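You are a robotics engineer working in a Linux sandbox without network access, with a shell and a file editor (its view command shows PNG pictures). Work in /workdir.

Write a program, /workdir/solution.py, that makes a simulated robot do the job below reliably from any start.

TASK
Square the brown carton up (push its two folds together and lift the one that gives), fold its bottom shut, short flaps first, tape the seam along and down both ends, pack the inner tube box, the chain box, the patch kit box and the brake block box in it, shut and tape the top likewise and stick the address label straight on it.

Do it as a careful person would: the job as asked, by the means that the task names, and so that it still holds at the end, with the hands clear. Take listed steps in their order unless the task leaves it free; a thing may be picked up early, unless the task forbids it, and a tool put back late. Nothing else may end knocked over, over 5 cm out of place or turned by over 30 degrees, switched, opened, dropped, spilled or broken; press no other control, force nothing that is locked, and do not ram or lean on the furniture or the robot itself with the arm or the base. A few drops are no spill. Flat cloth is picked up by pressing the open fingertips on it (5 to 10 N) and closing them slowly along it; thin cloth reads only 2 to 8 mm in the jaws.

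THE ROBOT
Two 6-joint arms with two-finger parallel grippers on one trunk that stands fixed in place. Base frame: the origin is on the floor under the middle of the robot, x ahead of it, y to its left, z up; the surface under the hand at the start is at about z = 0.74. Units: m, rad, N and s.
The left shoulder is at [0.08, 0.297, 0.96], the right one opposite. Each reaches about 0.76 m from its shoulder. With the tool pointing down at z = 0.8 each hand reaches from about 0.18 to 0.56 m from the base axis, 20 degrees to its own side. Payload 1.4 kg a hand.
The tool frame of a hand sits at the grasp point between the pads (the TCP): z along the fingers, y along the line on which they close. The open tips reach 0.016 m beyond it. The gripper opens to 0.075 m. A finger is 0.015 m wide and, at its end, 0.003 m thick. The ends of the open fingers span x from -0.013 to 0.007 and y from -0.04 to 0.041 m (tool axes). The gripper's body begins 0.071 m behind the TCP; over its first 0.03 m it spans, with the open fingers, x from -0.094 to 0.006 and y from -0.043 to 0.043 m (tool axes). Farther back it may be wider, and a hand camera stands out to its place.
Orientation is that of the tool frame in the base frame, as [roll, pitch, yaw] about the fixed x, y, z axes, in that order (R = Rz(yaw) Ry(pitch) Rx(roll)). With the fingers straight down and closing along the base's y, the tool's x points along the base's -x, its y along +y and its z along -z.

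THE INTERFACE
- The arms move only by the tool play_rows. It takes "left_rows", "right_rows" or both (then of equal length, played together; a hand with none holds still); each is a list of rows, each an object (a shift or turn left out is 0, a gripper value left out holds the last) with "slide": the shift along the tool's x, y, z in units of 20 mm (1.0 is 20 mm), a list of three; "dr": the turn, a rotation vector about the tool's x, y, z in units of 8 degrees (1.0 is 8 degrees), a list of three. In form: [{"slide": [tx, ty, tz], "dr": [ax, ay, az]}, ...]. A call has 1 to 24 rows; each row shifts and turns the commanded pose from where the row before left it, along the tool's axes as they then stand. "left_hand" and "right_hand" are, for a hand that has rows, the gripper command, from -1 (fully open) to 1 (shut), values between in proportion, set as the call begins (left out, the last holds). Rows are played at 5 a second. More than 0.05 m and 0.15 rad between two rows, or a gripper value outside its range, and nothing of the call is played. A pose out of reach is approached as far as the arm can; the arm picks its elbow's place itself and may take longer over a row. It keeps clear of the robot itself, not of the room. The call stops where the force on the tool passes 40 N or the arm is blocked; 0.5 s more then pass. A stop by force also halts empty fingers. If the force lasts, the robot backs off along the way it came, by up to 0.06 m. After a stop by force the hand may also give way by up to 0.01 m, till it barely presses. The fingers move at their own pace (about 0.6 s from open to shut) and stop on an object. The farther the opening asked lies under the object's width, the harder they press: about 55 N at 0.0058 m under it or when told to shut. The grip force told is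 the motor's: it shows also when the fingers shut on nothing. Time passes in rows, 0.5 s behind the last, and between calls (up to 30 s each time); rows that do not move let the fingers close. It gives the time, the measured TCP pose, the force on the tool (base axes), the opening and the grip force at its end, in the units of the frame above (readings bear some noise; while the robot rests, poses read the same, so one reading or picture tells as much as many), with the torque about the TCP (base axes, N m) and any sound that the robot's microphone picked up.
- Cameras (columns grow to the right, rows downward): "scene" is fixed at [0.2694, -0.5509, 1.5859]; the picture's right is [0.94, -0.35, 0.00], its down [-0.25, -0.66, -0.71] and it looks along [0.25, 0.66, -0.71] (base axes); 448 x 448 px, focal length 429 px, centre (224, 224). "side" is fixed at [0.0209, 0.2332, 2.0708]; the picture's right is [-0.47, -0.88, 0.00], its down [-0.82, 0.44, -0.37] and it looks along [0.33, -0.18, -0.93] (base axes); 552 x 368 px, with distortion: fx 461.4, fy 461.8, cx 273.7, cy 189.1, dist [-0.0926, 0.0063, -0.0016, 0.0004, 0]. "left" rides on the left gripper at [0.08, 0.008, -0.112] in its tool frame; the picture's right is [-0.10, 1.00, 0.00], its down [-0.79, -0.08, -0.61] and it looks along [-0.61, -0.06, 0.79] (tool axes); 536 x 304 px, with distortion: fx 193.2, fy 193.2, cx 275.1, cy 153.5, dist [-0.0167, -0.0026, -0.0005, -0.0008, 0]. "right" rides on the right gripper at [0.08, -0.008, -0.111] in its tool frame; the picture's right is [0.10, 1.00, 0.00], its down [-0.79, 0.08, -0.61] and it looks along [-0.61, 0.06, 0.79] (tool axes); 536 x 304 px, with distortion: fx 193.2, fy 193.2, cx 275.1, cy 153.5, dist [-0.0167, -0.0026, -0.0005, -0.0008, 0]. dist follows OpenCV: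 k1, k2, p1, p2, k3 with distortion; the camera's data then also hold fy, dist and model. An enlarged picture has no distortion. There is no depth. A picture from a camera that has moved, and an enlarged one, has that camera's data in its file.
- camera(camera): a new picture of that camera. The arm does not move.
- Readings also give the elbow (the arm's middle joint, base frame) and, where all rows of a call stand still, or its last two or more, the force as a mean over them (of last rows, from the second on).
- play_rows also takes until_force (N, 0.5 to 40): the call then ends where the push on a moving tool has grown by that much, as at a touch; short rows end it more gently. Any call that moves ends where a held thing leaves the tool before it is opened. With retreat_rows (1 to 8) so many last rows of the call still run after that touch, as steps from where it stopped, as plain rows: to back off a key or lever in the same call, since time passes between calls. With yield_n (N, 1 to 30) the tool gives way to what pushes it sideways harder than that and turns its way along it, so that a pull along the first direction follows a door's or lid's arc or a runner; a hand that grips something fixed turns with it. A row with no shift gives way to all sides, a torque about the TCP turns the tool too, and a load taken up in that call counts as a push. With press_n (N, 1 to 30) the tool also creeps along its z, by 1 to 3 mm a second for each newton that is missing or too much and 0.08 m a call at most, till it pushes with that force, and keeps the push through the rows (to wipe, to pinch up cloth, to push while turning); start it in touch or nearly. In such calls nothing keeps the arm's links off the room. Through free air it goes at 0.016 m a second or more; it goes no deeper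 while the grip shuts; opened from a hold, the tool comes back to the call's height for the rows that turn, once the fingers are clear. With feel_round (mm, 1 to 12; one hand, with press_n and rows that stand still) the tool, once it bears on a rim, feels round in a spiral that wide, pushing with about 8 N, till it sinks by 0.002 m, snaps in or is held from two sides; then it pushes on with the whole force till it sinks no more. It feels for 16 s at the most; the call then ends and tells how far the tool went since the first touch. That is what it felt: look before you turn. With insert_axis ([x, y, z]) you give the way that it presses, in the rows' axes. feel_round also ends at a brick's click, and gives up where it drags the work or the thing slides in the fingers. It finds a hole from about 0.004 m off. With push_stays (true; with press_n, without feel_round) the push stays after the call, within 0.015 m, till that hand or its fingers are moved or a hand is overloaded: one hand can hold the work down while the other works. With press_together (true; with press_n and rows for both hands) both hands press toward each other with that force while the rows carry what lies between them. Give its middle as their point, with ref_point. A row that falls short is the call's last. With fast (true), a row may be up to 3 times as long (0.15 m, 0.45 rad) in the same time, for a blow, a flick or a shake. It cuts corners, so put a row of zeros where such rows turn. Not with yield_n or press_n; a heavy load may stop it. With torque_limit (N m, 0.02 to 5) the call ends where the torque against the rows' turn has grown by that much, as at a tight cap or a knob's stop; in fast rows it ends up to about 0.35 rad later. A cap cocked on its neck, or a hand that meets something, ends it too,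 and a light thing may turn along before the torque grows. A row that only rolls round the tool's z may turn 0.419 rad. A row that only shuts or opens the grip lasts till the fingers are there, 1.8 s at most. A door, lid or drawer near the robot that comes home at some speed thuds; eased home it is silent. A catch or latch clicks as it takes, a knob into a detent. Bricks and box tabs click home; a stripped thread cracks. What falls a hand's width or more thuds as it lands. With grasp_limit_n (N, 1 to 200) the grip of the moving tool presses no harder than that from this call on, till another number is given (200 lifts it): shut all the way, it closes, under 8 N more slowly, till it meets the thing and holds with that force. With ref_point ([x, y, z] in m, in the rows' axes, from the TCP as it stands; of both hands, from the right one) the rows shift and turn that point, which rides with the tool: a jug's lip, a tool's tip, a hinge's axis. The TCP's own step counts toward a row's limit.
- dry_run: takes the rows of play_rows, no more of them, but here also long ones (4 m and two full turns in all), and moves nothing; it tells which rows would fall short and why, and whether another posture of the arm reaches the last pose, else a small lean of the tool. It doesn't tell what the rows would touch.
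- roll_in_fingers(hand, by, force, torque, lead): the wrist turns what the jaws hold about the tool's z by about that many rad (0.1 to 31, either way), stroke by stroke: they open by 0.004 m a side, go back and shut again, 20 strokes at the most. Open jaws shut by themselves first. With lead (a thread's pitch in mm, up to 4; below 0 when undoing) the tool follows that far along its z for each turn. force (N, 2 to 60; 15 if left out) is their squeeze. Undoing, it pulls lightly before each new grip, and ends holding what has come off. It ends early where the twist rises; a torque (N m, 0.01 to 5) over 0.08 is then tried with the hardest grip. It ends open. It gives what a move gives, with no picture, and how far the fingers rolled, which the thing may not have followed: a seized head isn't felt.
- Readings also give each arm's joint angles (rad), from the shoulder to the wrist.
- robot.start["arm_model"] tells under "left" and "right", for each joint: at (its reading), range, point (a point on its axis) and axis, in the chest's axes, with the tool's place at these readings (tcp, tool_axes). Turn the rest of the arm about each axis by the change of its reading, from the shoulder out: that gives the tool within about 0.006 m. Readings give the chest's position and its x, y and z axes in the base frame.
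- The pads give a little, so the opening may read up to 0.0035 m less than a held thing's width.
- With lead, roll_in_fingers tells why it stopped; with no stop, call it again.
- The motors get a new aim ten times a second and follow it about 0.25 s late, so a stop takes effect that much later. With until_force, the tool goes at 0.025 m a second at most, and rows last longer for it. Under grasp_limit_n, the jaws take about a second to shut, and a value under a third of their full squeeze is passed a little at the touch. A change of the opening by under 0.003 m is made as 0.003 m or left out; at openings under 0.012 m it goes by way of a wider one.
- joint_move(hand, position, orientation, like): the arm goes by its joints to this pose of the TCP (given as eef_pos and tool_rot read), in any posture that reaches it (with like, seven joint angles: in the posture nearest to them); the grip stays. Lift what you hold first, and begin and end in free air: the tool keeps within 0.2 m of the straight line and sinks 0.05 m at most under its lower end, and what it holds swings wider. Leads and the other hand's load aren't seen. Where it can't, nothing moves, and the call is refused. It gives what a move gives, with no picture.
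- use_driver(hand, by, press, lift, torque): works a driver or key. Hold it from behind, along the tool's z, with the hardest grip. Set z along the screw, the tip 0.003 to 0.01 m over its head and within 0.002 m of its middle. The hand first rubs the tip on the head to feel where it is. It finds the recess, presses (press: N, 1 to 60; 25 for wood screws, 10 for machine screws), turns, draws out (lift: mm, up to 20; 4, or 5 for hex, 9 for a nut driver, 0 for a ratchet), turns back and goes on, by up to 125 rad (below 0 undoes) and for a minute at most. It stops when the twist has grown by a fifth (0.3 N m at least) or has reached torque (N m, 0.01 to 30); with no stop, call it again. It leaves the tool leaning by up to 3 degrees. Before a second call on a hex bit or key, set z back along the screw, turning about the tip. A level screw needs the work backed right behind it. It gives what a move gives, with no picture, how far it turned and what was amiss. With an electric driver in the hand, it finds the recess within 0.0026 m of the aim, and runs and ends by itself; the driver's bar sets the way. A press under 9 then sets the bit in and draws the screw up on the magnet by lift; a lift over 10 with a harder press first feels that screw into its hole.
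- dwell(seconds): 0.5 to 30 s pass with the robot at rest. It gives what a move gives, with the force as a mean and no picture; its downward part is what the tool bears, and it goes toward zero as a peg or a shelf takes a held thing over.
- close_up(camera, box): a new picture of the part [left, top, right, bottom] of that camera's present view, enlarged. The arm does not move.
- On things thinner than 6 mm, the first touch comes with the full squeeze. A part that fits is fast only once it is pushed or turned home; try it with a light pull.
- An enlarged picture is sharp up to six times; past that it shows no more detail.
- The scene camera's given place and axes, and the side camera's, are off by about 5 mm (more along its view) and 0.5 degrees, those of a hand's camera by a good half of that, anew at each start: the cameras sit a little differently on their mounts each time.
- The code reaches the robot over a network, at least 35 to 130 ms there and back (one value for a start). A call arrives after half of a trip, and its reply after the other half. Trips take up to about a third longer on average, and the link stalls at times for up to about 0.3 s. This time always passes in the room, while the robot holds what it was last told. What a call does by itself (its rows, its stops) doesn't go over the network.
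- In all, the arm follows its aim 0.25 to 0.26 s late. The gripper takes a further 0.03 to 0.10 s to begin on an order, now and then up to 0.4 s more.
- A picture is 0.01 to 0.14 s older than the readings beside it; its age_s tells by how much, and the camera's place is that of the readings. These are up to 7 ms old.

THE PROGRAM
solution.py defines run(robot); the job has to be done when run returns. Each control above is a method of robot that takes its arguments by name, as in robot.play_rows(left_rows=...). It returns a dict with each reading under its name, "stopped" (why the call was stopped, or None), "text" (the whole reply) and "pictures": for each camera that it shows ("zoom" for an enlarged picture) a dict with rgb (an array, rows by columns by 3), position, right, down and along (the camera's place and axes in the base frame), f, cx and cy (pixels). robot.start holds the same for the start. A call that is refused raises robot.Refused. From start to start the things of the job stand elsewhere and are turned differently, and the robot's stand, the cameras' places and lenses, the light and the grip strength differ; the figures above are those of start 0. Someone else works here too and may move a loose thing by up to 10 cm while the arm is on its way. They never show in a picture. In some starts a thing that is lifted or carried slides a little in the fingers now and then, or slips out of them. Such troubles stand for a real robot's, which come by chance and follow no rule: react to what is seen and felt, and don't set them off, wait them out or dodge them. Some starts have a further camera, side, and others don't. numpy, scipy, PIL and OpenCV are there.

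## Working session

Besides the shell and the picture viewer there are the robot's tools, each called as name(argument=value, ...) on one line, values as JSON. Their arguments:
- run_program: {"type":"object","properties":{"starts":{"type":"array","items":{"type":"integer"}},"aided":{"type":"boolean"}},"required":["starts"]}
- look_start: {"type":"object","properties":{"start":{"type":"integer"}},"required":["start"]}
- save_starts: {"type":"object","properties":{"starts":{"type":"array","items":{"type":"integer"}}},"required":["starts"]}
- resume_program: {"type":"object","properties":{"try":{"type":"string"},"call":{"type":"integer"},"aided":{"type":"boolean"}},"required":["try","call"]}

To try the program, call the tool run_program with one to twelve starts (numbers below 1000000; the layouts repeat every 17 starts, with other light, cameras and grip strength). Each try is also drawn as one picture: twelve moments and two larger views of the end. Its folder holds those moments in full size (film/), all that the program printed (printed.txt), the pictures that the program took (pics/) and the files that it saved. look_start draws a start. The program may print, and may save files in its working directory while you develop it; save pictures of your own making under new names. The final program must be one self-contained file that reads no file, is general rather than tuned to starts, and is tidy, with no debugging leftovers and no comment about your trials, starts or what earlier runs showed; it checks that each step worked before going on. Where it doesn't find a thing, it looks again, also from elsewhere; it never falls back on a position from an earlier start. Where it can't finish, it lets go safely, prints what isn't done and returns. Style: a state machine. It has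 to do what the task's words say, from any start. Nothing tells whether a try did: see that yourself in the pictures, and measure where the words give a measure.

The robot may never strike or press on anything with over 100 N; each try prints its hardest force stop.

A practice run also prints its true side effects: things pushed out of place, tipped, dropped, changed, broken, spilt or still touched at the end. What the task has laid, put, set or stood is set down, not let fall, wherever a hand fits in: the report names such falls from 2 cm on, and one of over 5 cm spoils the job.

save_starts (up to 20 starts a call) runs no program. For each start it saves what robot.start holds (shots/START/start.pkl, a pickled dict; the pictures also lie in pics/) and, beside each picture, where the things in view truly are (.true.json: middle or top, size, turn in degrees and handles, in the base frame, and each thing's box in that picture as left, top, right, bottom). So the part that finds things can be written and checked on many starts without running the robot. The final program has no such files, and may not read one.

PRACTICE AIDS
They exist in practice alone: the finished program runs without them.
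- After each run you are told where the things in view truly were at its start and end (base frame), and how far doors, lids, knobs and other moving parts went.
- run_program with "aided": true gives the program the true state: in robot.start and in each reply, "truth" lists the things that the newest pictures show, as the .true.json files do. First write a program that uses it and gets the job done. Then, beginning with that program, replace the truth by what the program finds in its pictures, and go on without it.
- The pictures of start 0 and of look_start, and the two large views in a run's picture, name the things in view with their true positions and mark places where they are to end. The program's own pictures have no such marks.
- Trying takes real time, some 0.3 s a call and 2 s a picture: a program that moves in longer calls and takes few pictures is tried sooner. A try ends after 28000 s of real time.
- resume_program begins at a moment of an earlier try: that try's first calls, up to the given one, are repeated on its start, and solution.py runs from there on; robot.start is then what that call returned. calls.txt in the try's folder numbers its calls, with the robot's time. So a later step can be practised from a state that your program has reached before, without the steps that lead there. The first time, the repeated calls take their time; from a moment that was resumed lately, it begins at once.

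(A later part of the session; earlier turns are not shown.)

```bash
cd /workdir; cut -c1-130 runs/146_start192/log.txt | grep -v "take_stock .*box\|take_stock carton\|felt\|held gun\|^[lr] \[\|^PRINT\|test drop" | head -100
```

```text
=== #279 tape t=454 cpu=1 
#289 take_gun gun [ 0.39  -0.557  0.769] 20 | off 2 slr 1.64/0.01 0s +0 -3 +0 yaw+0.9 
   #295 stopped in row 16 (right hand): the held thing left the tool; the commanded pose is now the measured one ['heard: thud']
TROUBLE a move was cut short: stopped in row 16 (right hand): the held thing left the tool; the commanded pose is now the measured
=== #297 retrieve_gun t=487 cpu=3 
#319 seek_gun gun [ 0.278 -0.526  0.769] 119 | off 565 rsrr 3.48/0.19 2s  
#335 seek_gun gun [ 0.28  -0.523  0.769] 118 | off 318 rsrr 4.03/0.45 2s  
=== #335 right_gun t=572 cpu=9 
#343 take_gun gun [ 0.282 -0.524  0.769] 117 | off 4 slr 0.14/0.02 0s +4 -1 +1 yaw-1.8 
=== #355 retrieve_gun t=608 cpu=12 
#377 seek_gun gun [ 0.4   -0.537  0.788] -143 | off 225 rsrr 2.35/0.25 3s  
#394 seek_gun gun [ 0.407 -0.56   0.769] -124 | off 339 rsrr 2.75/0.39 2s  
=== #394 right_gun t=703 cpu=19 
#403 take_gun gun [ 0.41  -0.553  0.769] -126 | off 12 slr 0.14/0.03 0s +1 +2 +2 yaw-0.1 
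=== #412 retrieve_gun t=735 cpu=21 
#434 seek_gun gun [ 0.372 -0.484  0.785] -160 | off 184 rsrr 2.06/0.98 2s  
=== #434 right_gun t=786 cpu=24 
#443 take_gun gun [ 0.364 -0.468  0.785] -166 | off 29 slr 0.45/0.00 0s -5 +2 -4 yaw-1.3 <<<<9
#450 take_gun gun [ 0.368 -0.472  0.785] -163 | off 11 slr 0.42/0.01 0s -1 -2 -4 yaw+1.8 
=== #462 retrieve_gun t=830 cpu=32 
   #464 stopped in row 6 (right hand): the held thing left the tool; the commanded pose is now the measured one []
#488 seek_gun gun [ 0.34  -0.441  0.769] 147 | off 172 rsrr 2.47/2.34 3s +10 -9 -58 yaw+12.1 <<<<78
#504 seek_gun gun [ 0.348 -0.43   0.769] 159 | off 269 rsrr 4.86/1.63 2s +18 +2 -58 yaw+24.1 <<<<97
#533 seek_gun gun [ 0.481 -0.616  0.788] -47 | off 486 lslr 2.38/1.14 4s +151 -184 -39 yaw+178.0 <<<<508
#549 seek_gun gun [ 0.302 -0.457  0.769] 123 | off 554 rsrr 1.25/1.71 2s  
#565 seek_gun gun [ 0.385 -0.518  0.788] 126 | off 332 rsrr 2.22/0.10 2s  
=== #565 right_gun t=1074 cpu=51 
#573 take_gun gun [ 0.38  -0.509  0.788] 127 | off 11 sr 0.33/0.00 0s -4 +8 -1 yaw-0.1 <<<<9
=== #584 retrieve_gun t=1108 cpu=52 
#607 seek_gun gun [ 0.312 -0.43   0.769] -129 | off 77 rsrr 11.73/0.21 3s  
=== #607 lay_gun_ready t=1167 cpu=55 
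#616 take_gun gun [ 0.314 -0.428  0.769] -130 | off 5 slr 1.75/0.31 0s +1 +1 +0 yaw-0.3 
#641 put_down gun [ 0.388 -0.555  0.769] 21 | off 4 slr 3.02/0.00 0s -0 -3 +0 yaw+0.9 
=== #641 tape t=1213 cpu=57 
#652 take_gun gun [ 0.387 -0.556  0.769] 21 | off 2 slr 1.64/0.01 0s -1 -4 +0 yaw+1.0 
   #658 None ['heard: thud']
DROP 1 at 1.12 [ 0.394 -0.275  1.042] [-0.98  0.18 -0.06]
=== #658 retrieve_gun t=1252 cpu=60 
#680 seek_gun gun [ 0.321 -0.523  0.769] -29 | off 332 rsrr 0.19/0.35 2s  
#697 seek_gun gun [ 0.349 -0.574  0.769] 117 | off 597 rsrr 1.97/0.46 2s  
#713 seek_gun gun [ 0.347 -0.57   0.769] 116 | off 319 rsrr 3.93/0.30 3s  
=== #713 right_gun t=1378 cpu=68 
#721 take_gun gun [ 0.349 -0.574  0.769] 114 | off 8 slr 0.12/0.02 0s +4 -2 +2 yaw-2.7 <<<<9
=== #729 retrieve_gun t=1411 cpu=71 
#752 seek_gun gun [ 0.367 -0.452  0.788] -146 | off 182 rsrr 2.90/0.72 3s  
=== #752 right_gun t=1464 cpu=75 
#760 take_gun gun [ 0.364 -0.449  0.788] -149 | off 10 slr 1.32/0.00 0s -8 -6 -1 yaw+0.5 <<<<11
   #771 stopped in row 4 (right hand): the held thing left the tool; the commanded pose is now the measured one ['the right forear
TROUBLE a move was cut short: stopped in row 4 (right hand): the held thing left the tool; the commanded pose is now the measured 
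=== #773 retrieve_gun t=1495 cpu=75 
#794 seek_gun gun [ 0.359 -0.438  0.769] -155 | off 18 rsrr 8.17/0.33 2s  
=== #794 lay_gun_ready t=1543 cpu=78 
#802 take_gun gun [ 0.362 -0.437  0.769] -155 | off 3 slr 1.58/0.01 0s +3 +0 +0 yaw+1.0 
#830 put_down gun [ 0.386 -0.555  0.769] 20 | off 4 slr 1.48/0.00 0s -1 -3 +0 yaw+0.2 
=== #830 tape t=1587 cpu=80 
#838 take_gun gun [ 0.387 -0.555  0.769] 20 | off 1 slr 1.66/0.01 0s -0 -3 +0 yaw+0.2 
DROP 2 at 0.64 [ 0.436 -0.395  0.965] [-0.83 -0.26  0.49]
=== #844 retrieve_gun t=1610 cpu=83 
#866 seek_gun gun [ 0.523 -0.407  0.788] 175 | off 255 rsrr 0.58/0.24 1s  
#883 seek_gun gun [ 0.527 -0.408  0.788] 176 | off 179 rsrr 1.52/0.16 2s  
=== #883 fetch_gun t=1695 cpu=88 
=== #888 retrieve_gun t=1715 cpu=89 
#910 seek_gun gun [ 0.536 -0.415  0.788] 163 | off 318 rsrr 0.69/0.05 2s  
#927 seek_gun gun [ 0.538 -0.409  0.788] 160 | off 181 rsrr 1.58/0.19 2s  
=== #927 fetch_gun t=1804 cpu=94 
=== #932 retrieve_gun t=1824 cpu=95 
#955 seek_gun gun [ 0.554 -0.428  0.788] 159 | off 324 rsrr 0.78/0.21 2s  
#972 seek_gun gun [ 0.553 -0.427  0.788] 160 | off 179 rsrr 1.65/0.25 2s  
=== #972 fetch_gun t=1917 cpu=100 
=== #976 retrieve_gun t=1933 cpu=101 
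#998 seek_gun gun [ 0.568 -0.434  0.788] 158 | off 318 rsrr 0.32/0.14 2s  
#1014 seek_gun gun [ 0.572 -0.434  0.788] 159 | off 180 rsrr 1.31/0.21 2s  
=== #1014 fetch_gun t=2016 cpu=106 
=== #1018 retrieve_gun t=2033 cpu=106 
#1040 seek_gun gun [ 0.582 -0.439  0.788] 161 | off 312 rsrr 0.31/0.15 2s  
#1056 seek_gun gun [ 0.588 -0.442  0.788] 160 | off 181 rsrr 1.45/0.17 2s  
=== #1056 fetch_gun t=2116 cpu=112 
=== #1060 retrieve_gun t=2133 cpu=112 
#1081 seek_gun gun [ 0.609 -0.449  0.788] 159 | off 324 rsrr 0.21/0.26 2s  
#1099 seek_gun gun [ 0.616 -0.454  0.788] 154 | off 412 rsrr 0.53/0.55 2s  
#1115 seek_gun gun [ 0.591 -0.438  0.788] 159 | off 366 rsrr 0.37/0.10 2s  
#1132 seek_gun gun [ 0.599 -0.439  0.788] 157 | off 182 rsrr 1.53/0.51 2s  
=== #1132 fetch_gun t=2297 cpu=123 
=== #1136 retrieve_gun t=2314 cpu=124 
#1157 seek_gun gun [ 0.602 -0.445  0.788] 160 | off 306 rsrr 0.16/0.18 2s  
   #1168 stopped in row 22 (right hand): the force on the tool passed its limit at 43 N (the readings are from after the stop); th
#1175 seek_gun gun [ 0.621 -0.455  0.788] 154 | off 415 rsrr 0.63/0.44 2s  
#1193 seek_gun gun [ 0.602 -0.443  0.788] 159 | off 372 rsrr 0.26/0.08 2s  
#1210 seek_gun gun [ 0.612 -0.443  0.788] 157 | off 183 rsrr 1.51/0.51 2s  
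=== #1210 fetch_gun t=2482 cpu=134 
=== #1215 retrieve_gun t=2502 cpu=135 
#1238 seek_gun gun [ 0.618 -0.45   0.788] 159 | off 310 rsrr 0.08/0.22 2s  
   #1249 stopped in row 22 (right hand): the force on the tool passed its limit at 43 N (the readings are from after the stop); th
#1256 seek_gun gun [ 0.636 -0.459  0.788] 154 | off 430 rsrr 0.56/0.45 2s  
#1274 seek_gun gun [ 0.62  -0.45   0.788] 160 | off 384 rsrr 0.22/0.13 2s  
#1304 seek_gun gun [0.598 0.205 0.769] -13 | off 479 lsll 0.00/3.09 3s  
TROUBLE the gun is nowhere to be found #1304 ['retrieve_gun:2540', 'seek_gun:2270', 'seek:2262']
=== #1304 take_stock t=2714 cpu=146 
=== #1327 retrieve_gun t=2765 cpu=160 
#1344 seek_gun gun [ 0.653 -0.464  0.788] 155 | off 348 rsrr 0.13/0.35 2s  
```

```bash
cd /workdir && cp solution_140.py solution.py && wc -l solution.py src/*.py && diff <(cat src_140/*.py) solution_140.py | head -5; ls; ls runs | tail -5
```

```text
  3026 solution.py
    93 src/00_head.py
   162 src/10_arm.py
   279 src/20_things.py
   186 src/30_plan.py
   654 src/35_holds.py
   222 src/40_motion.py
   240 src/50_vision.py
   439 src/55_eyes.py
   885 src/60_steps.py
  6186 total
__pycache__
exp
pics
runs
shots
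solution.py
solution_140.py
src
src_094
src_104
src_107
src_110
src_111
src_115
src_117
src_118
src_125
src_130
src_131
src_132
src_133
src_134
src_139
src_140
start0
tools
view
142_start192
143_start192
144_start192
145_start192
146_start192
```

```bash
cd /workdir && diff <(cat src_140/*.py) <(cat src/*.py)
```

```text
412c412
< ROLL = vec(0.037, 0.01, 0)
---
> ROLL, ROLL_RADIUS = vec(0.037, 0.01, 0), 0.052
417a418,421
> GUN_OUTLINE = np.vstack([centre + radius * heading(np.arange(0, 360, 15)) + side * GUN_HALF * UP
>                          for centre, radius in ((ROLL, ROLL_RADIUS), (ROLLER, ROLLER_RADIUS)) for side in (-1, 1)]
>                         + [corners_of(Block(HANDLE, np.eye(3), HANDLE_HALF))])
> GUN_RESTS = (0, 90, -90, -180)  # its roll about the handle as it lies on its plate, its belly, its back or its hub
449a454,465
> def roll_of(gun):
>     """The roll of the rest that the gun is nearest to."""
>     return max(GUN_RESTS, key=lambda roll: gun.axes[2] @ turn(AHEAD, roll)[2])
> 
> 
> def rolled(gun, roll):
>     """The gun at this roll about its handle, with both of its ends on the table."""
>     axes = turn(UP, bearing(gun.axes[:, 0])) @ turn(LEFT, -np.arange(0, 25, 0.5)) @ turn(AHEAD, roll)
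>     heights = (-axes[:, 2] @ GUN_OUTLINE.T).max(1)
>     return gun._replace(centre=vec(*gun.centre[:2], TABLE + heights.min()), axes=axes[heights.argmin()])
> 
> 
831,832c847,851
< def drag_plan(arm, point, start, goal, blocks, press, rise=ZERO):
<     """Shut fingertips that come down on a point of a thing, which may have risen, draw it to a goal and lift off."""
---
> def drag_plan(arm, point, start, goal, blocks, press, rise=ZERO, parts=()):
>     """Shut fingertips that come down on a point of a thing, which may have risen, draw it to a goal and lift off.
> 
>     The hand keeps clear of the blocks, and of these parts of the thing.
>     """
839c858,859
<                               blocks, 2 * (1 + STEEP[:, 2, 2])) for pose, shift, force in moments], 0, rigid=True)
---
>                               blocks + [moved(part, start, pose) for part in parts], 2 * (1 + STEEP[:, 2, 2]))
>                         for pose, shift, force in moments], 0, rigid=True)
1126c1146,1165
<     return grasp_costs(arm, stack(holds), gun, world.all_but('gun'), GUN_JAWS)
---
>     own = gun_blocks(gun)[:-1] if roll_of(gun) else []
>     return grasp_costs(arm, stack(holds), gun, world.all_but('gun') + own, GUN_JAWS)
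> 
> 
> def holds_on(gun):
>     """Holds on the gun's handle from above, whichever way up it lies."""
>     if not roll_of(gun):
>         return GUN_HOLDS
>     return [Aim(vec(along, HANDLE[1], 0), turn(AHEAD, -roll_of(gun)) @ gun_hold(lean, flipped).axes)
>             for along, lean, flipped in product((-0.072, -0.09), range(-30, 41, 10), (False, True))]
> 
> 
> def gun_places(world, arm, gun, distances, slants):
>     """Free places for the gun, with its handle at these distances from the arm's base and these angles to the arm."""
>     for distance, direction, slant in product(distances, range(-70, -10, 5), slants):
>         axes = turn(UP, direction + slant - bearing(gun.axes[:, 0])) @ gun.axes
>         centre = vec(*(arm.base + distance * heading(direction) - axes @ HANDLE)[:2], gun.centre[2])
>         centres, radii = centre + GUN_SPHERES[:, :3] @ axes.T, GUN_SPHERES[:, 3]
>         if centres[:, 0].min() > world.table_edge + 0.02 and clearance(centres, radii, world.all_but('gun')) > 0.025:
>             yield gun._replace(centre=centre, axes=axes)
1132,1140c1171,1175
<     for distance, direction, across in zip(*grid(np.arange(0.33, 0.5, 0.03), range(-70, -10, 5), (70, 82, 94))):
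<         axes = turn(UP, direction + across)
<         centre = arm.base + distance * heading(direction) - axes @ HANDLE
<         place = gun._replace(centre=vec(*centre[:2], gun.centre[2]), axes=axes)
<         centres, radii = place.centre + GUN_SPHERES[:, :3] @ axes.T, GUN_SPHERES[:, 3]
<         if centres[:, 0].min() > world.table_edge + 0.02 and clearance(centres, radii, world.all_but('gun')) > 0.025:
<             cost = np.min(here + gun_costs(world, arm, place, GUN_HOLDS))
<             cost += gun_costs(world, arm, place, TAPING_HOLDS).mean()
<             options.append((place, cost + 60 * max(centres[:, 1].max() + 0.54, 0) + 3 * apart(place, gun)))
---
>     for place in gun_places(world, arm, gun, np.arange(0.33, 0.5, 0.03), (70, 82, 94)):
>         leftmost = place.centre[1] + max(GUN_SPHERES[:, :3] @ place.axes[1])
>         cost = np.min(here + gun_costs(world, arm, place, GUN_HOLDS))
>         cost += gun_costs(world, arm, place, TAPING_HOLDS).mean()
>         options.append((place, cost + 60 * max(leftmost + 0.54, 0) + 3 * apart(place, gun)))
1143a1179,1200
> def backed_off(aim, way):
>     return shifted(aim, -way * aim.axes[..., 2])
> 
> 
> def righting_plan(world, arm, gun):
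>     """A hold on the tumbled gun, and the poses that roll it most of the way to its next rest, toward its plate."""
>     def rate(option):
>         place, angle = option
>         poses = [rolled(place, roll - part * angle * np.sign(roll)) for part in np.linspace(0, 1, 5)]
>         way = [placed(stack(holds), pose) for pose in poses[::2]]
>         costs = here + np.max([posture_costs(arm, Stage(aims, [TABLE_TOP] + world.all_but('gun')), 0.046)[1]
>                                for aims in way + [backed_off(way[-1], 0.06)]], 0)
>         return (holds[costs.argmin()], poses), costs.min()
> 
>     roll, holds = roll_of(gun), holds_on(gun)
>     here = gun_costs(world, arm, gun, holds) - 30 * stack(holds).point[:, 0]
>     places = gun_places(world, arm, gun, np.arange(0.34, 0.48, 0.04), np.arange(30, 151, 15) * np.sign(roll))
>     options = [((place, angle), 5 * norm(place.centre - arm.base) + (90 - angle) / 5)
>                for place, angle in product(places, (62, 54, 46) if roll % 180 else (78, 72))]
>     return search(options, rate, 4, len(options))
> 
> 
1204,1207c1261,1265
< def fetch_plan(world, arms, arm, name):
<     """An arm's way to draw a box with the fingertips toward where the jaws can take it; and that place."""
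<     box, blocks, options = world.things[name], world.all_but(name), []
<     for distance, direction in zip(*grid((0.04, 0.07, 0.1, 0.14), range(0, 360, 20))):
---
> def fetch_plan(world, arm, name, top, costs_at, parts=()):
>     """An arm's way to draw a thing by a point on its top to where its holds cost less; and that place."""
>     thing, blocks, options = world.things[name], world.all_but(name), []
>     corners = np.vstack([corners_of(block) for block in blocks_of(name, thing)])
>     for distance, direction in product((0.04, 0.07, 0.1, 0.14), range(0, 360, 20)):
1209,1212c1267,1270
<         goal = box._replace(centre=box.centre + way)
<         gap = clearance(np.vstack([corners_of(box) + way * part for part in (0.4, 0.7, 1)]), 0, blocks)
<         if goal.centre[0] > world.table_edge + 0.07:
<             cost = hold_costs(arm, goal, blocks + [TABLE_TOP]).min() / 2 + 30 * norm(goal.centre - arm.base)
---
>         goal = thing._replace(centre=thing.centre + way)
>         gap = clearance(np.vstack([corners + way * part for part in (0.4, 0.7, 1)]), 0, blocks)
>         if top[0] + way[0] > world.table_edge + 0.07:
>             cost = costs_at(goal).min() / 2 + 30 * norm(goal.centre - arm.base)
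1216,1218c1274,1285
<         behind = 0.007 * unit(box.centre - goal.centre)     # pressed farther ahead, the box would tip over
<         way, cost = drag_plan(arm, box.centre + box.half[2] * UP + behind, box, goal, blocks, 3.5)
<         return (way, goal), cost
---
>         behind = 0.007 * unit(thing.centre - goal.centre)   # pressed farther ahead, a box would tip over
>         way, cost = drag_plan(arm, top + behind, thing, goal, blocks, 3.5, ZERO, parts)
>         return (arm, way, goal), cost
> 
>     return search(options, rate, 1)
> 
> 
> def box_fetch_plan(world, arms, arm, name):
>     box, blocks = world.things[name], [TABLE_TOP] + world.all_but(name)
>     plan, cost = fetch_plan(world, arm, name, box.centre + box.half[2] * UP, lambda goal: hold_costs(arm, goal, blocks))
>     return plan, cost + (cost < UNFIT and min(pack_plan(world.changed(name, plan[2]), arms, name)[1], TIGHT))
> 
1220,1221c1287,1290
<     (way, goal), cost = search(options, rate, 1)
<     return (arm, way, goal), cost + (cost < UNFIT and min(pack_plan(world.changed(name, goal), arms, name)[1], TIGHT))
---
> def gun_fetch_plan(world, arm, gun):
>     top = gun.centre + gun.axes @ ROLL + (ROLL_RADIUS if roll_of(gun) % 180 else GUN_HALF[2]) * UP
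>     *_, nose, _ = gun_blocks(gun)
>     return fetch_plan(world, arm, 'gun', top, lambda goal: gun_costs(world, arm, goal, holds_on(gun)), [nose])
1775c1844,1845
<     """The gun's handle, and its hub as a twelve-sided disc."""
---
>     """The gun's handle, and its hub as a twelve-sided disc; of a tumbled gun, what its plate leaves of them."""
>     handle = Block(HANDLE, LEVEL, HANDLE_HALF - vec(0.002, 0.0005, 0.001))
1777c1847,1858
<     return [moved(part, ORIGIN, gun) for part in hub + [Block(HANDLE, LEVEL, HANDLE_HALF - vec(0.002, 0.0005, 0.001))]]
---
>     if roll_of(gun) and gun.centre[2] < TABLE + 0.06:
>         hidden, sides = (0.006, (-1, 1)) if roll_of(gun) % 180 else (0.026, (-1,))
>         handle = Block(HANDLE - hidden * AHEAD, LEVEL, handle.half + vec(-hidden, 0, 0.003))
>         hub = [Block(ROLL + vec(0, 0.012 + high, 0.025 * side), LEVEL, vec(wide, high, 0.0002))
>                for side in sides for wide, high in ((0.03, 0.004), (0.023, 0.008), (0.012, 0.011))]
>     return [moved(part, ORIGIN, gun) for part in hub + [handle]]
> 
> 
> def gun_browns(gun):
>     """The gun's roll of tape and its roller."""
>     roll = [Block(ROLL, turn(UP, angle), vec(0.05, 0.0134, 0.024)) for angle in range(0, 180, 30)]
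>     return [moved(part, ORIGIN, gun) for part in roll + [Block(ROLLER, LEVEL, vec(0.012, 0.012, 0.024))]]
1786a1868
>          'tape': Look(gun_browns, evidence(tape=1, orange=1, card=1, red=1, dark=0, white=0, plaster=0)),
1908a1991,2002
> def locate_gun(guesses, pictures, others, reach):
>     """The gun is placed by its red parts; its tape helps to tell which of the guesses has it the right way up."""
>     def merit(sighting):
>         support, doubt = sum(picture.agreement(gun_browns(sighting.thing), guesses[0].centre) for picture in pictures)
>         return sighting.worth() * max(map(face_area, gun_reds(sighting.thing))) + support - doubt
> 
>     sightings = [locate(LOOKS['gun'], [guess], pictures, others, ON_TABLE, reach) for guess in guesses]
>     for picture in pictures:
>         picture.attend(LOOKS['tape'], others)
>     return max(sightings, key=merit)
> 
> 
2094a2189,2190
>         if name == 'gun':
>             return locate_gun(guesses, pictures, others, reach)
2103c2199
<         if not sighting.trusted(0.25 if surprise > 0.008 else 0.08,
---
>         if not sighting.trusted(0.25 if surprise > (0.03 if name == 'gun' else 0.008) else 0.08,
2153,2157c2249,2255
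<         """Find a thing in these pictures; failing that, look from above where it was, then all over the table."""
<         sighting = self.sight(name, guesses, pictures, reach)
<         for point in (guesses[0].centre, WORKSPACE + 0.3 * LEFT, WORKSPACE - 0.3 * LEFT):
<             if not sighting.trusted():
<                 pictures = self.look_round(point, self.world.everything(), 2)
---
>         """Find a thing in these pictures; failing that, look from high up where it was, then all over the table."""
>         sighting, last = pictures and self.sight(name, guesses, pictures, reach), guesses[0].centre
>         elsewhere = [WORKSPACE + way * LEFT for way in (0.3, -0.25, -0.5)]
>         for point in [last] + sorted(elsewhere, key=lambda point: norm(point - last)):
>             if not (sighting and sighting.trusted()):
>                 pictures = self.look_round(vec(*point[:2], TABLE + 0.1),
>                                            self.world.everything() + [TABLE_TOP._replace(margin=0.15)], 3)
2167a2266,2274
>     def seek_gun(self):
>         """Find the gun, whichever way up it lies; a find far from where it was takes another look."""
>         for _ in range(3):
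>             last = self.world.things['gun']
>             gun = self.seek('gun', [rolled(last, roll) for roll in GUN_RESTS], [], TUMBLED)
>             if norm(gun.centre - last.centre) < 0.05:
>                 break
>         return gun
> 
2242,2243c2349,2350
<         for name in [name for name in ('gun', *SLOTS) if name in world.things]:
<             if world.carton.holds(eyes.seek(name, [world.things[name]], pictures, TUMBLED).centre) and name in SLOTS:
---
>         for name in [name for name in SLOTS if name in world.things]:
>             if world.carton.holds(eyes.seek(name, [world.things[name]], pictures, TUMBLED).centre):
2245,2247c2352
<         if TOP not in self.taped and not self.gun_is_ready():
<             return self.lay_gun_ready
<         return self.step_due()
---
>         return self.retrieve_gun if self.gun_home or not self.taped else self.step_due()
2410c2515
<         if not 0.017 < self.hands.grip(self.right, 0) < 0.027:
---
>         if not 0.017 < self.hands.grip(self.right, 0) < 0.038:
2431,2432c2536,2538
<         """Get the gun ready to be gripped anew, while the left hand goes on holding the seam."""
<         self.hands.move({self.left: self.seam}, step=0.008)
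---
>         """Find the gun and get it ready to be gripped anew; if the left hand holds the seam, it goes on doing so."""
>         if self.seam:
>             self.hands.move({self.left: self.seam}, step=0.008)
2434,2436c2540,2570
<         gun = self.world.things['gun']
<         self.eyes.seek('gun', [gun], self.eyes.look_round(gun.centre, self.world.everything(), 2), TUMBLED)
<         return self.tape if self.gun_is_ready() else self.lay_gun_ready
---
>         gun = self.eyes.seek_gun()
>         if gun_costs(self.world, self.right, gun, holds_on(gun)).min() >= TIGHT:
>             return self.fetch_gun
>         if roll_of(gun):
>             return self.right_gun
>         if TOP not in self.taped and not self.gun_is_ready():
>             return self.lay_gun_ready
>         return self.tape if self.seam else self.step_due()
> 
>     def fetch_gun(self):
>         """Draw the gun out from where the jaws cannot get at its handle."""
>         hands, world, gun = self.hands, self.world, self.world.things['gun']
>         arm, way, goal = best_of([gun_fetch_plan(world, self.right, gun)], 'fetch the gun')
>         hands.travel(arm, way[0], world.everything(), 0)
>         self.gun_home, world.things['gun'] = self.gun_home or gun, goal
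>         hands.move({arm: way}, step=0.008)
>         return self.retrieve_gun
> 
>     def right_gun(self):
>         """Roll the tumbled gun on by a quarter turn, less the bit that keeps the hand off the table."""
>         hands, world, right = self.hands, self.world, self.right
>         hold, poses = best_of([righting_plan(world, right, world.things['gun'])], 'right the gun')
>         self.take_gun([hold], 0)
>         way = [shifted(placed(self.held[right].hold, pose), 0.003 * UP) for pose in poses]
>         hands.move({right: shifted(right.aim, 0.03 * UP)}, step=0.012)
>         hands.travel(right, shifted(way[0], 0.03 * UP), world.everything())
>         hands.move({right: way}, step=0.01)
>         self.note_laid(right, poses[-1])
>         hands.grip(right, hands.width(right) + 0.012)
>         hands.move({right: backed_off(way[-1], 0.06)}, step=0.01)
>         return self.retrieve_gun
2892c3026
<             arm, way, goal = best_of([fetch_plan(self.world, hands.arms, arm, name) for arm in hands.arms],
---
>             arm, way, goal = best_of([box_fetch_plan(self.world, hands.arms, arm, name) for arm in hands.arms],
```

```bash
cd /workdir && ls -l --time-style=full-iso runs/140_*/printed.txt runs/141_*/printed.txt runs/139_*/printed.txt | awk '{print $7,$9}' | cut -c1-8,19-; sed -n 1,110p src/60_steps.py
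```

```text
15:15:25 runs/139_start167/printed.txt
15:12:49 runs/139_start168/printed.txt
15:14:52 runs/139_start169/printed.txt
15:16:21 runs/139_start170/printed.txt
15:14:31 runs/139_start171/printed.txt
15:12:51 runs/139_start173/printed.txt
15:14:58 runs/139_start174/printed.txt
15:14:27 runs/139_start175/printed.txt
15:14:42 runs/139_start182/printed.txt
15:18:19 runs/139_start183/printed.txt
16:06:13 runs/140_start176/printed.txt
16:02:49 runs/140_start177/printed.txt
16:08:03 runs/140_start178/printed.txt
16:07:18 runs/140_start179/printed.txt
16:04:57 runs/140_start180/printed.txt
16:06:07 runs/140_start181/printed.txt
16:05:06 runs/140_start184/printed.txt
16:06:05 runs/140_start185/printed.txt
16:06:09 runs/140_start187/printed.txt
16:05:53 runs/140_start189/printed.txt
16:52:48 runs/141_start186/printed.txt
16:46:21 runs/141_start188/printed.txt
16:44:49 runs/141_start190/printed.txt
16:46:41 runs/141_start191/printed.txt
16:42:14 runs/141_start192/printed.txt
16:45:34 runs/141_start193/printed.txt
16:47:00 runs/141_start194/printed.txt
16:46:50 runs/141_start195/printed.txt
16:56:10 runs/141_start199/printed.txt
16:47:19 runs/141_start200/printed.txt
# ---------------------------------------------------------------- the job

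Held = namedtuple('Held', 'name hold home')
FOLD_RISES = (0, 0.0015, -0.001, 0.0025, -0.002)    # heights at which the right fold is tried, from its middle
CREEP = 0.02    # how far the flat carton goes to the left as it is opened
FOLDS_HOME = 21     # the force, in N, that tells that the folds go no farther
SQUARE = 68     # the corner angle from which the carton can be stood up
MISS = vec(0.007, -0.007, 2.5)  # by how much the carton may miss its place: ahead, to the left, in degrees
SWING = 5       # how far the open tube may turn to the left, in degrees, as its flaps are folded
TRACKS = (0, 0.007, -0.007)     # how far beside the seam the roller is aimed, in turn, until the tape takes
TRIES = 12      # how often a state may come round without the job getting on


def grip_for(name):
    """How hard a thing is gripped, in N."""
    return 15 if name in SLOTS else 200


class Job:
    """The state machine. Each state is a method that does one step, checks it, and gives the next state."""

    def __init__(self, robot):
        self.hands = Hands(robot)
        self.left, self.right = self.hands.arms
        self.world = World()
        self.eyes = Eyes(self.hands, self.world)
        self.held = {}              # by arm
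        self.gun_home = None        # where the gun lay before it was taken
        self.gun_ready = None       # where it was laid for taping
        self.intended = []          # the pose that the carton is being carried to
        self.shifts = 0             # how often it has been shifted since it was last tipped
        self.rises = cycle(FOLD_RISES)
        self.seam = None            # the aim with which the left hand holds the long flaps down
        self.track = 0              # how far beside the seam the roller is aimed
        self.passes = Counter()     # how often each end has been gone over with the gun
        self.first = None           # the long flap that is to be folded first
        self.pinching = {}          # by arm, the side of the long flap that is between its jaws
        self.taped = set()
        self.unpacked = list(SLOTS)
        self.label_spot = None      # where on the lid the label was laid
        self.labelled = False
        self.doubts = []            # what has been left although it was not seen to be right

    def run(self):
        state, visits = self.survey, Counter()
        while state:
            key = state, len(self.taped), len(self.unpacked)
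            visits[key] += 1
            state = self.attempt(state if visits[key] <= TRIES else self.finish)

    def attempt(self, state):
        try:
            return state()
        except Trouble as trouble:
            print(f'{state.__name__}: {trouble}')
            return self.retrieve_gun if self.seam and isinstance(trouble, Slip) else self.take_stock

    def survey(self):
        self.eyes.survey()
        return self.lay_gun_ready

    def take_stock(self):
        """After trouble: let go, look at everything anew, and tell from that which step is due."""
        world, eyes = self.world, self.eyes
        if not eyes.surveyed:
            return self.survey
        self.seam = None
        self.let_go(self.hands.arms, keep='label')
        guesses = [world.carton, *self.intended, sprung_back(world.carton)]
        unsure = [block._replace(margin=0.02) for guess in guesses for block in guess.blocks()]
        pictures = eyes.look_round(world.carton.centre, world.around() + unsure, 2)
        eyes.seek('carton', guesses + toppled(world.carton), pictures)
        self.intended = []
        for name in [name for name in SLOTS if name in world.things]:
            if world.carton.holds(eyes.seek(name, [world.things[name]], pictures, TUMBLED).centre):
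                self.note_packed(name)
        return self.retrieve_gun if self.gun_home or not self.taped else self.step_due()

    def step_due(self):
        carton, end = self.world.carton, self.end_in_work()
        if not carton.upper_end():
            return self.stand_up if carton.corner > SQUARE else self.square_up if carton.corner > 12 else self.open_up
        if carton.upper_end() != end:
            return self.lay_on_side
        if self.held:
            within_reach = laying_plan(self.world, self.hands.arms, carton, self.held[self.left].hold)[1] < TIGHT
            return self.lay_label if within_reach else self.draw_carton
        if end not in self.taped and carton.is_shut():
            return self.check_tape
        if carton.is_askew() or not self.workable(carton):
            return self.true_up if carton.is_loose() else self.stand_up
        if end == TOP and self.unpacked:
            return self.pack
        if end not in self.taped:
            folded = min(carton.flaps[side, end] for side in SHORT_SIDES) > 78
            barred = max(carton.flaps[side, end] for side in LONG_SIDES) > 9
            return self.fold_again if folded else self.raise_flaps if barred else self.fold_short_flaps
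        return self.return_gun if self.gun_home else self.press_label if self.label_spot else self.take_label

    def finish(self):
        try:
            self.let_go(self.hands.arms)
        except Trouble as trouble:
            print(f'letting go: {trouble}')
        undone = [f'shutting and taping the {name}'
                  for end, name in ((BOTTOM, 'bottom'), (TOP, 'top')) if end not in self.taped]
        undone += [f'packing the {name}' for name in self.unpacked]
        undone += ['putting the tape gun back'] * bool(self.gun_home) + ['sticking the label on'] * (not self.labelled)
        print('Not done: ' + ', '.join(undone + self.doubts) if undone + self.doubts else 'Done.')
```

```bash
cd /workdir && ls runs/146_start192 | head -20; grep -n "#1304" runs/146_start192/log.txt | head -2; wc -l runs/146_start192/log.txt; n=$(grep -n "#1304" runs/146_start192/log.txt | head -1 | cut -d: -f1); tail -n +$n runs/146_start192/log.txt | cut -c1-200 | head -70
```

```text
calls.txt
film
film.png
finds.pkl
log.txt
pics
printed.txt
solution.py
state1014.pkl
state1018.pkl
state1056.pkl
state1060.pkl
state1132.pkl
state1136.pkl
state1210.pkl
state1215.pkl
state1304.pkl
state1327.pkl
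state1423.pkl
state1450.pkl
114:#1304 seek_gun gun [0.598 0.205 0.769] -13 | off 479 lsll 0.00/3.09 3s  
116:TROUBLE the gun is nowhere to be found #1304 ['retrieve_gun:2540', 'seek_gun:2270', 'seek:2262']
301 runs/146_start192/log.txt
#1304 seek_gun gun [0.598 0.205 0.769] -13 | off 479 lsll 0.00/3.09 3s  
PRINT retrieve_gun: the gun is nowhere to be found
TROUBLE the gun is nowhere to be found #1304 ['retrieve_gun:2540', 'seek_gun:2270', 'seek:2262']
l [0.265 0.298 1.192] err [ 0 -1 -1] dq [ 0.1 -0.1  0.   0.5 -0.1  0.6] F [-0.5  0.1  0.1] w 0.0452
r [ 0.262 -0.303  1.193] err [-2 -1  1] dq [ 0.1 -0.1  0.1  0.5 -0.5 -0.3] F [-0.3 -0.5 -0.2] w 0.0000
=== #1304 take_stock t=2714 cpu=146 
#1327 take_stock carton 0.263 -0.074 0.869 u78 z-1.00 th88 T0=-7 B0=89 B1=53 B2=89 B3=53 | off 155 lslr 14.07/0.62 8s -3 -0 +1 yaw+0.5 th-0 T1-3 
#1327 take_stock carton 0.263 -0.074 0.869 u78 z-1.00 th88 T0=-9 B0=89 T1=-2 B1=53 B2=89 T3=3 B3=53 | off 0 lslr 11.73/0.44 2s -3 -0 +1 yaw+0.5 th-0 B0+4 
#1327 take_stock inner tube box [0.326 0.159 0.761] -46 | off 1 lslr 3.74/0.06 0s -5 +3 +0 yaw-0.0 
#1327 take_stock chain box [0.316 0.287 0.755] 26 | off 6 lslr 2.60/0.39 0s -8 +5 +0 yaw+1.2 <<<<11
#1327 take_stock patch kit box [0.44  0.124 0.752] -42 | off 0 lslr 4.09/0.29 0s -6 +2 +0 yaw-0.1 
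#1327 take_stock brake block box [0.464 0.217 0.755] -113 | off 1 lslr 4.34/0.29 0s -5 +4 +0 yaw+0.8 
=== #1327 retrieve_gun t=2765 cpu=160 
#1344 seek_gun gun [ 0.653 -0.464  0.788] 155 | off 348 rsrr 0.13/0.35 2s  
#1377 seek_gun gun [ 0.615 -0.449  0.788] 159 | off 406 lsll 0.79/0.52 3s  
#1393 seek_gun gun [ 0.62  -0.448  0.788] 158 | off 385 rsrr 0.22/0.14 2s  
#1423 seek_gun gun [0.601 0.227 0.788] 2 | off 492 lsll 0.00/2.35 3s  
PRINT retrieve_gun: the gun is nowhere to be found
TROUBLE the gun is nowhere to be found #1423 ['retrieve_gun:2540', 'seek_gun:2270', 'seek:2262']
l [0.265 0.298 1.192] err [ 0 -1  0] dq [-0.  -0.2  0.3  0.4  0.1  0.3] F [-0.3  0.1 -0.2] w 0.0452
r [ 0.263 -0.304  1.192] err [-2 -2  0] dq [ 0.4  0.  -0.3  0.7 -0.8 -0. ] F [-1.2 -0.4  0.9] w 0.0000
=== #1423 take_stock t=3003 cpu=174 
#1450 take_stock carton 0.263 -0.074 0.869 u78 z-1.00 th88 T0=-10 B0=89 T1=-2 B1=53 B2=89 T3=4 B3=53 | off 1 lslr 15.84/0.35 8s -2 +0 +1 yaw+0.8 th-1 T0+5 B0+4 B2+3 
#1450 take_stock carton 0.263 -0.074 0.869 u78 z-1.00 th88 T0=-4 B0=89 T1=-2 B1=53 B2=89 T3=2 B3=53 | off 0 lslr 15.85/0.34 2s -2 +0 +1 yaw+0.8 th-1 B0+4 B2+3 
#1450 take_stock inner tube box [0.326 0.159 0.761] -46 | off 1 lslr 3.51/0.05 0s -5 +3 +0 yaw-0.4 
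#1450 take_stock chain box [0.317 0.287 0.755] 26 | off 1 lslr 2.79/0.39 1s -7 +5 +0 yaw+0.8 <<<<10
#1450 take_stock patch kit box [0.44  0.124 0.752] -42 | off 1 lslr 3.66/0.39 1s -6 +2 +0 yaw+0.2 
#1450 take_stock brake block box [0.464 0.217 0.755] -113 | off 1 lslr 3.95/0.13 1s -5 +4 +0 yaw+1.1 <<<<8
=== #1450 retrieve_gun t=3069 cpu=188 
#1467 seek_gun gun [ 0.635 -0.455  0.788] 158 | off 327 rsrr 0.13/0.22 2s  
#1500 seek_gun gun [ 0.626 -0.451  0.788] 157 | off 416 lsll 0.86/0.51 4s  
#1516 seek_gun gun [ 0.62  -0.449  0.788] 161 | off 384 rsrr 0.25/0.14 2s  
#1546 seek_gun gun [0.64  0.12  0.769] -31 | off 570 lsll 0.00/1.77 3s  
PRINT retrieve_gun: the gun is nowhere to be found
TROUBLE the gun is nowhere to be found #1546 ['retrieve_gun:2540', 'seek_gun:2270', 'seek:2262']
l [0.266 0.298 1.192] err [ 1 -2  0] dq [ 0.1 -0.1  0.2  0.6  0.   0.5] F [-0.4  0.2 -0.3] w 0.0452
r [ 0.262 -0.302  1.193] err [-2 -1  1] dq [-0.4 -0.   0.   0.5 -0.  -0.9] F [-0.3 -0.5 -0.3] w 0.0000
=== #1546 take_stock t=3309 cpu=203 
#1573 take_stock carton 0.263 -0.074 0.869 u78 z-1.00 th88 T0=-3 B0=89 T1=-2 B1=53 B2=89 T3=2 B3=53 | off 0 lslr 15.86/0.34 7s -3 +0 +1 yaw+0.7 th-1 T0+5 B0+4 B2+3 
#1573 take_stock carton 0.263 -0.074 0.869 u78 z-1.00 th88 T0=2 B0=89 T1=-2 B1=53 B2=89 T3=3 B3=53 | off 0 lslr 15.86/0.34 2s -3 +0 +1 yaw+0.7 th-1 T0+3 B0+4 B2+3 
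#1573 take_stock inner tube box [0.325 0.16  0.761] -46 | off 1 lslr 3.52/0.05 0s -6 +4 +0 yaw-0.2 
#1573 take_stock chain box [0.317 0.287 0.755] 25 | off 1 lslr 2.79/0.38 0s -7 +5 +0 yaw+0.4 <<<<9
#1573 take_stock patch kit box [0.44  0.124 0.752] -42 | off 0 lslr 3.64/0.34 0s -6 +2 +0 yaw+0.1 
#1573 take_stock brake block box [0.464 0.217 0.755] -113 | off 0 lslr 4.08/0.15 0s -5 +4 +0 yaw+1.1 <<<<8
=== #1573 retrieve_gun t=3374 cpu=215 
#1590 seek_gun gun [ 0.656 -0.462  0.788] 156 | off 350 rsrr 0.13/0.33 1s  
#1623 seek_gun gun [ 0.619 -0.45   0.788] 158 | off 410 lsll 0.73/0.51 3s  
#1639 seek_gun gun [ 0.622 -0.451  0.788] 159 | off 385 rsrr 0.21/0.13 1s  
#1669 seek_gun gun [0.666 0.104 0.769] -31 | off 600 lsll 0.00/0.47 2s  
PRINT retrieve_gun: the gun is nowhere to be found
TROUBLE the gun is nowhere to be found #1669 ['retrieve_gun:2540', 'seek_gun:2270', 'seek:2262']
l [0.265 0.299 1.191] err [ 0  0 -1] dq [-0.3 -0.  -0.1  0.6  0.2 -0.1] F [-0.7 -0.   0.3] w 0.0452
r [ 0.263 -0.304  1.193] err [-2 -2  1] dq [ 0.1  0.1 -0.2  0.8 -0.3 -0.6] F [-0.9 -0.3  0.4] w 0.0000
=== #1669 take_stock t=3610 cpu=227 
#1696 take_stock carton 0.263 -0.074 0.869 u78 z-1.00 th88 T0=5 B0=89 T1=-2 B1=53 B2=89 T3=3 B3=53 | off 0 lslr 15.82/0.36 6s -3 +0 +1 yaw+0.8 th-1 B0+5 B2+3 
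#1696 take_stock carton 0.263 -0.074 0.869 u78 z-1.00 th88 T0=6 B0=89 T1=-2 B1=53 B2=89 T3=3 B3=53 | off 0 lslr 15.82/0.36 2s -3 +0 +1 yaw+0.8 th-1 B0+4 B2+3 
#1696 take_stock inner tube box [0.325 0.16  0.761] -46 | off 0 lslr 3.56/0.06 0s -6 +4 +0 yaw-0.2 
#1696 take_stock chain box [0.317 0.287 0.755] 25 | off 1 lslr 2.74/0.31 0s -7 +5 +0 yaw+0.1 <<<<9
#1696 take_stock patch kit box [0.44  0.124 0.752] -42 | off 0 lslr 3.66/0.32 0s -6 +2 +0 yaw+0.2 
#1696 take_stock brake block box [0.464 0.217 0.755] -113 | off 1 lslr 3.93/0.10 0s -5 +4 +0 yaw+0.5 
=== #1696 retrieve_gun t=3674 cpu=238 
#1713 seek_gun gun [ 0.64  -0.457  0.788] 158 | off 333 rsrr 0.13/0.26 2s  
#1746 seek_gun gun [ 0.626 -0.45   0.788] 156 | off 416 lsll 0.85/0.50 3s  
#1763 seek_gun gun [ 0.631 -0.458  0.785] 159 | off 176 rsrr 1.63/0.79 2s  
=== #1763 fetch_gun t=3845 cpu=248 
=== #1767 retrieve_gun t=3862 cpu=249 
#1787 seek_gun gun [ 0.634 -0.458  0.788] 157 | off 305 rsrr 0.14/0.19 2s  
#1820 seek_gun gun [ 0.639 -0.453  0.788] 155 | off 430 lsll 0.73/0.53 3s  
#1836 seek_gun gun [ 0.642 -0.461  0.788] 157 | off 400 rsrr 0.29/0.14 2s  
#1853 seek_gun gun [ 0.641 -0.462  0.788] 158 | off 179 rsrr 1.87/0.49 2s  
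```

```bash
cd /workdir && grep -n -i "take_stock carton\|stopp\|force\|blocked" runs/146_start192/log.txt | cut -c1-170 | awk 'NR>8' | tail -32; cat runs/146_start192/printed.txt | cut -c1-220 | sort | uniq -c | sort -rn | head
```

```text
111:   #1249 stopped in row 22 (right hand): the force on the tool passed its limit at 43 N (the readings are from after the stop); the commanded pose is now the measured
120:#1327 take_stock carton 0.263 -0.074 0.869 u78 z-1.00 th88 T0=-7 B0=89 B1=53 B2=89 B3=53 | off 155 lslr 14.07/0.62 8s -3 -0 +1 yaw+0.5 th-0 T1-3 
121:#1327 take_stock carton 0.263 -0.074 0.869 u78 z-1.00 th88 T0=-9 B0=89 T1=-2 B1=53 B2=89 T3=3 B3=53 | off 0 lslr 11.73/0.44 2s -3 -0 +1 yaw+0.5 th-0 B0+4 
136:#1450 take_stock carton 0.263 -0.074 0.869 u78 z-1.00 th88 T0=-10 B0=89 T1=-2 B1=53 B2=89 T3=4 B3=53 | off 1 lslr 15.84/0.35 8s -2 +0 +1 yaw+0.8 th-1 T0+5 B0+4 B2+3 
137:#1450 take_stock carton 0.263 -0.074 0.869 u78 z-1.00 th88 T0=-4 B0=89 T1=-2 B1=53 B2=89 T3=2 B3=53 | off 0 lslr 15.85/0.34 2s -2 +0 +1 yaw+0.8 th-1 B0+4 B2+3 
152:#1573 take_stock carton 0.263 -0.074 0.869 u78 z-1.00 th88 T0=-3 B0=89 T1=-2 B1=53 B2=89 T3=2 B3=53 | off 0 lslr 15.86/0.34 7s -3 +0 +1 yaw+0.7 th-1 T0+5 B0+4 B2+3 
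153:#1573 take_stock carton 0.263 -0.074 0.869 u78 z-1.00 th88 T0=2 B0=89 T1=-2 B1=53 B2=89 T3=3 B3=53 | off 0 lslr 15.86/0.34 2s -3 +0 +1 yaw+0.7 th-1 T0+3 B0+4 B2+3 
168:#1696 take_stock carton 0.263 -0.074 0.869 u78 z-1.00 th88 T0=5 B0=89 T1=-2 B1=53 B2=89 T3=3 B3=53 | off 0 lslr 15.82/0.36 6s -3 +0 +1 yaw+0.8 th-1 B0+5 B2+3 
169:#1696 take_stock carton 0.263 -0.074 0.869 u78 z-1.00 th88 T0=6 B0=89 T1=-2 B1=53 B2=89 T3=3 B3=53 | off 0 lslr 15.82/0.36 2s -3 +0 +1 yaw+0.8 th-1 B0+4 B2+3 
235:#2339 take_stock carton 0.263 -0.074 0.869 u78 z-1.00 th88 T0=6 B0=89 T1=-2 B1=53 B2=89 T3=3 B3=53 | off 0 lslr 15.82/0.35 7s -2 +0 +1 yaw+0.8 th-1 B0+5 B2+3 
236:#2339 take_stock carton 0.263 -0.074 0.869 u78 z-1.00 th88 T0=6 B0=89 T1=-2 B1=53 B2=89 T3=3 B3=53 | off 0 lslr 15.82/0.35 2s -2 +0 +1 yaw+0.8 th-1 B0+4 B2+3 
      4 retrieve_gun: the gun is nowhere to be found
      2 tape: test drop
      1 tape: a move was cut short: stopped in row 16 (right hand): the held thing left the tool; the commanded pose is now the measured one
      1 right_gun: the gun is not to be seen
      1 right_gun: a move was cut short: stopped in row 4 (right hand): the held thing left the tool; the commanded pose is now the measured one
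      1 fetch_gun: no posture serves to fetch the gun
```

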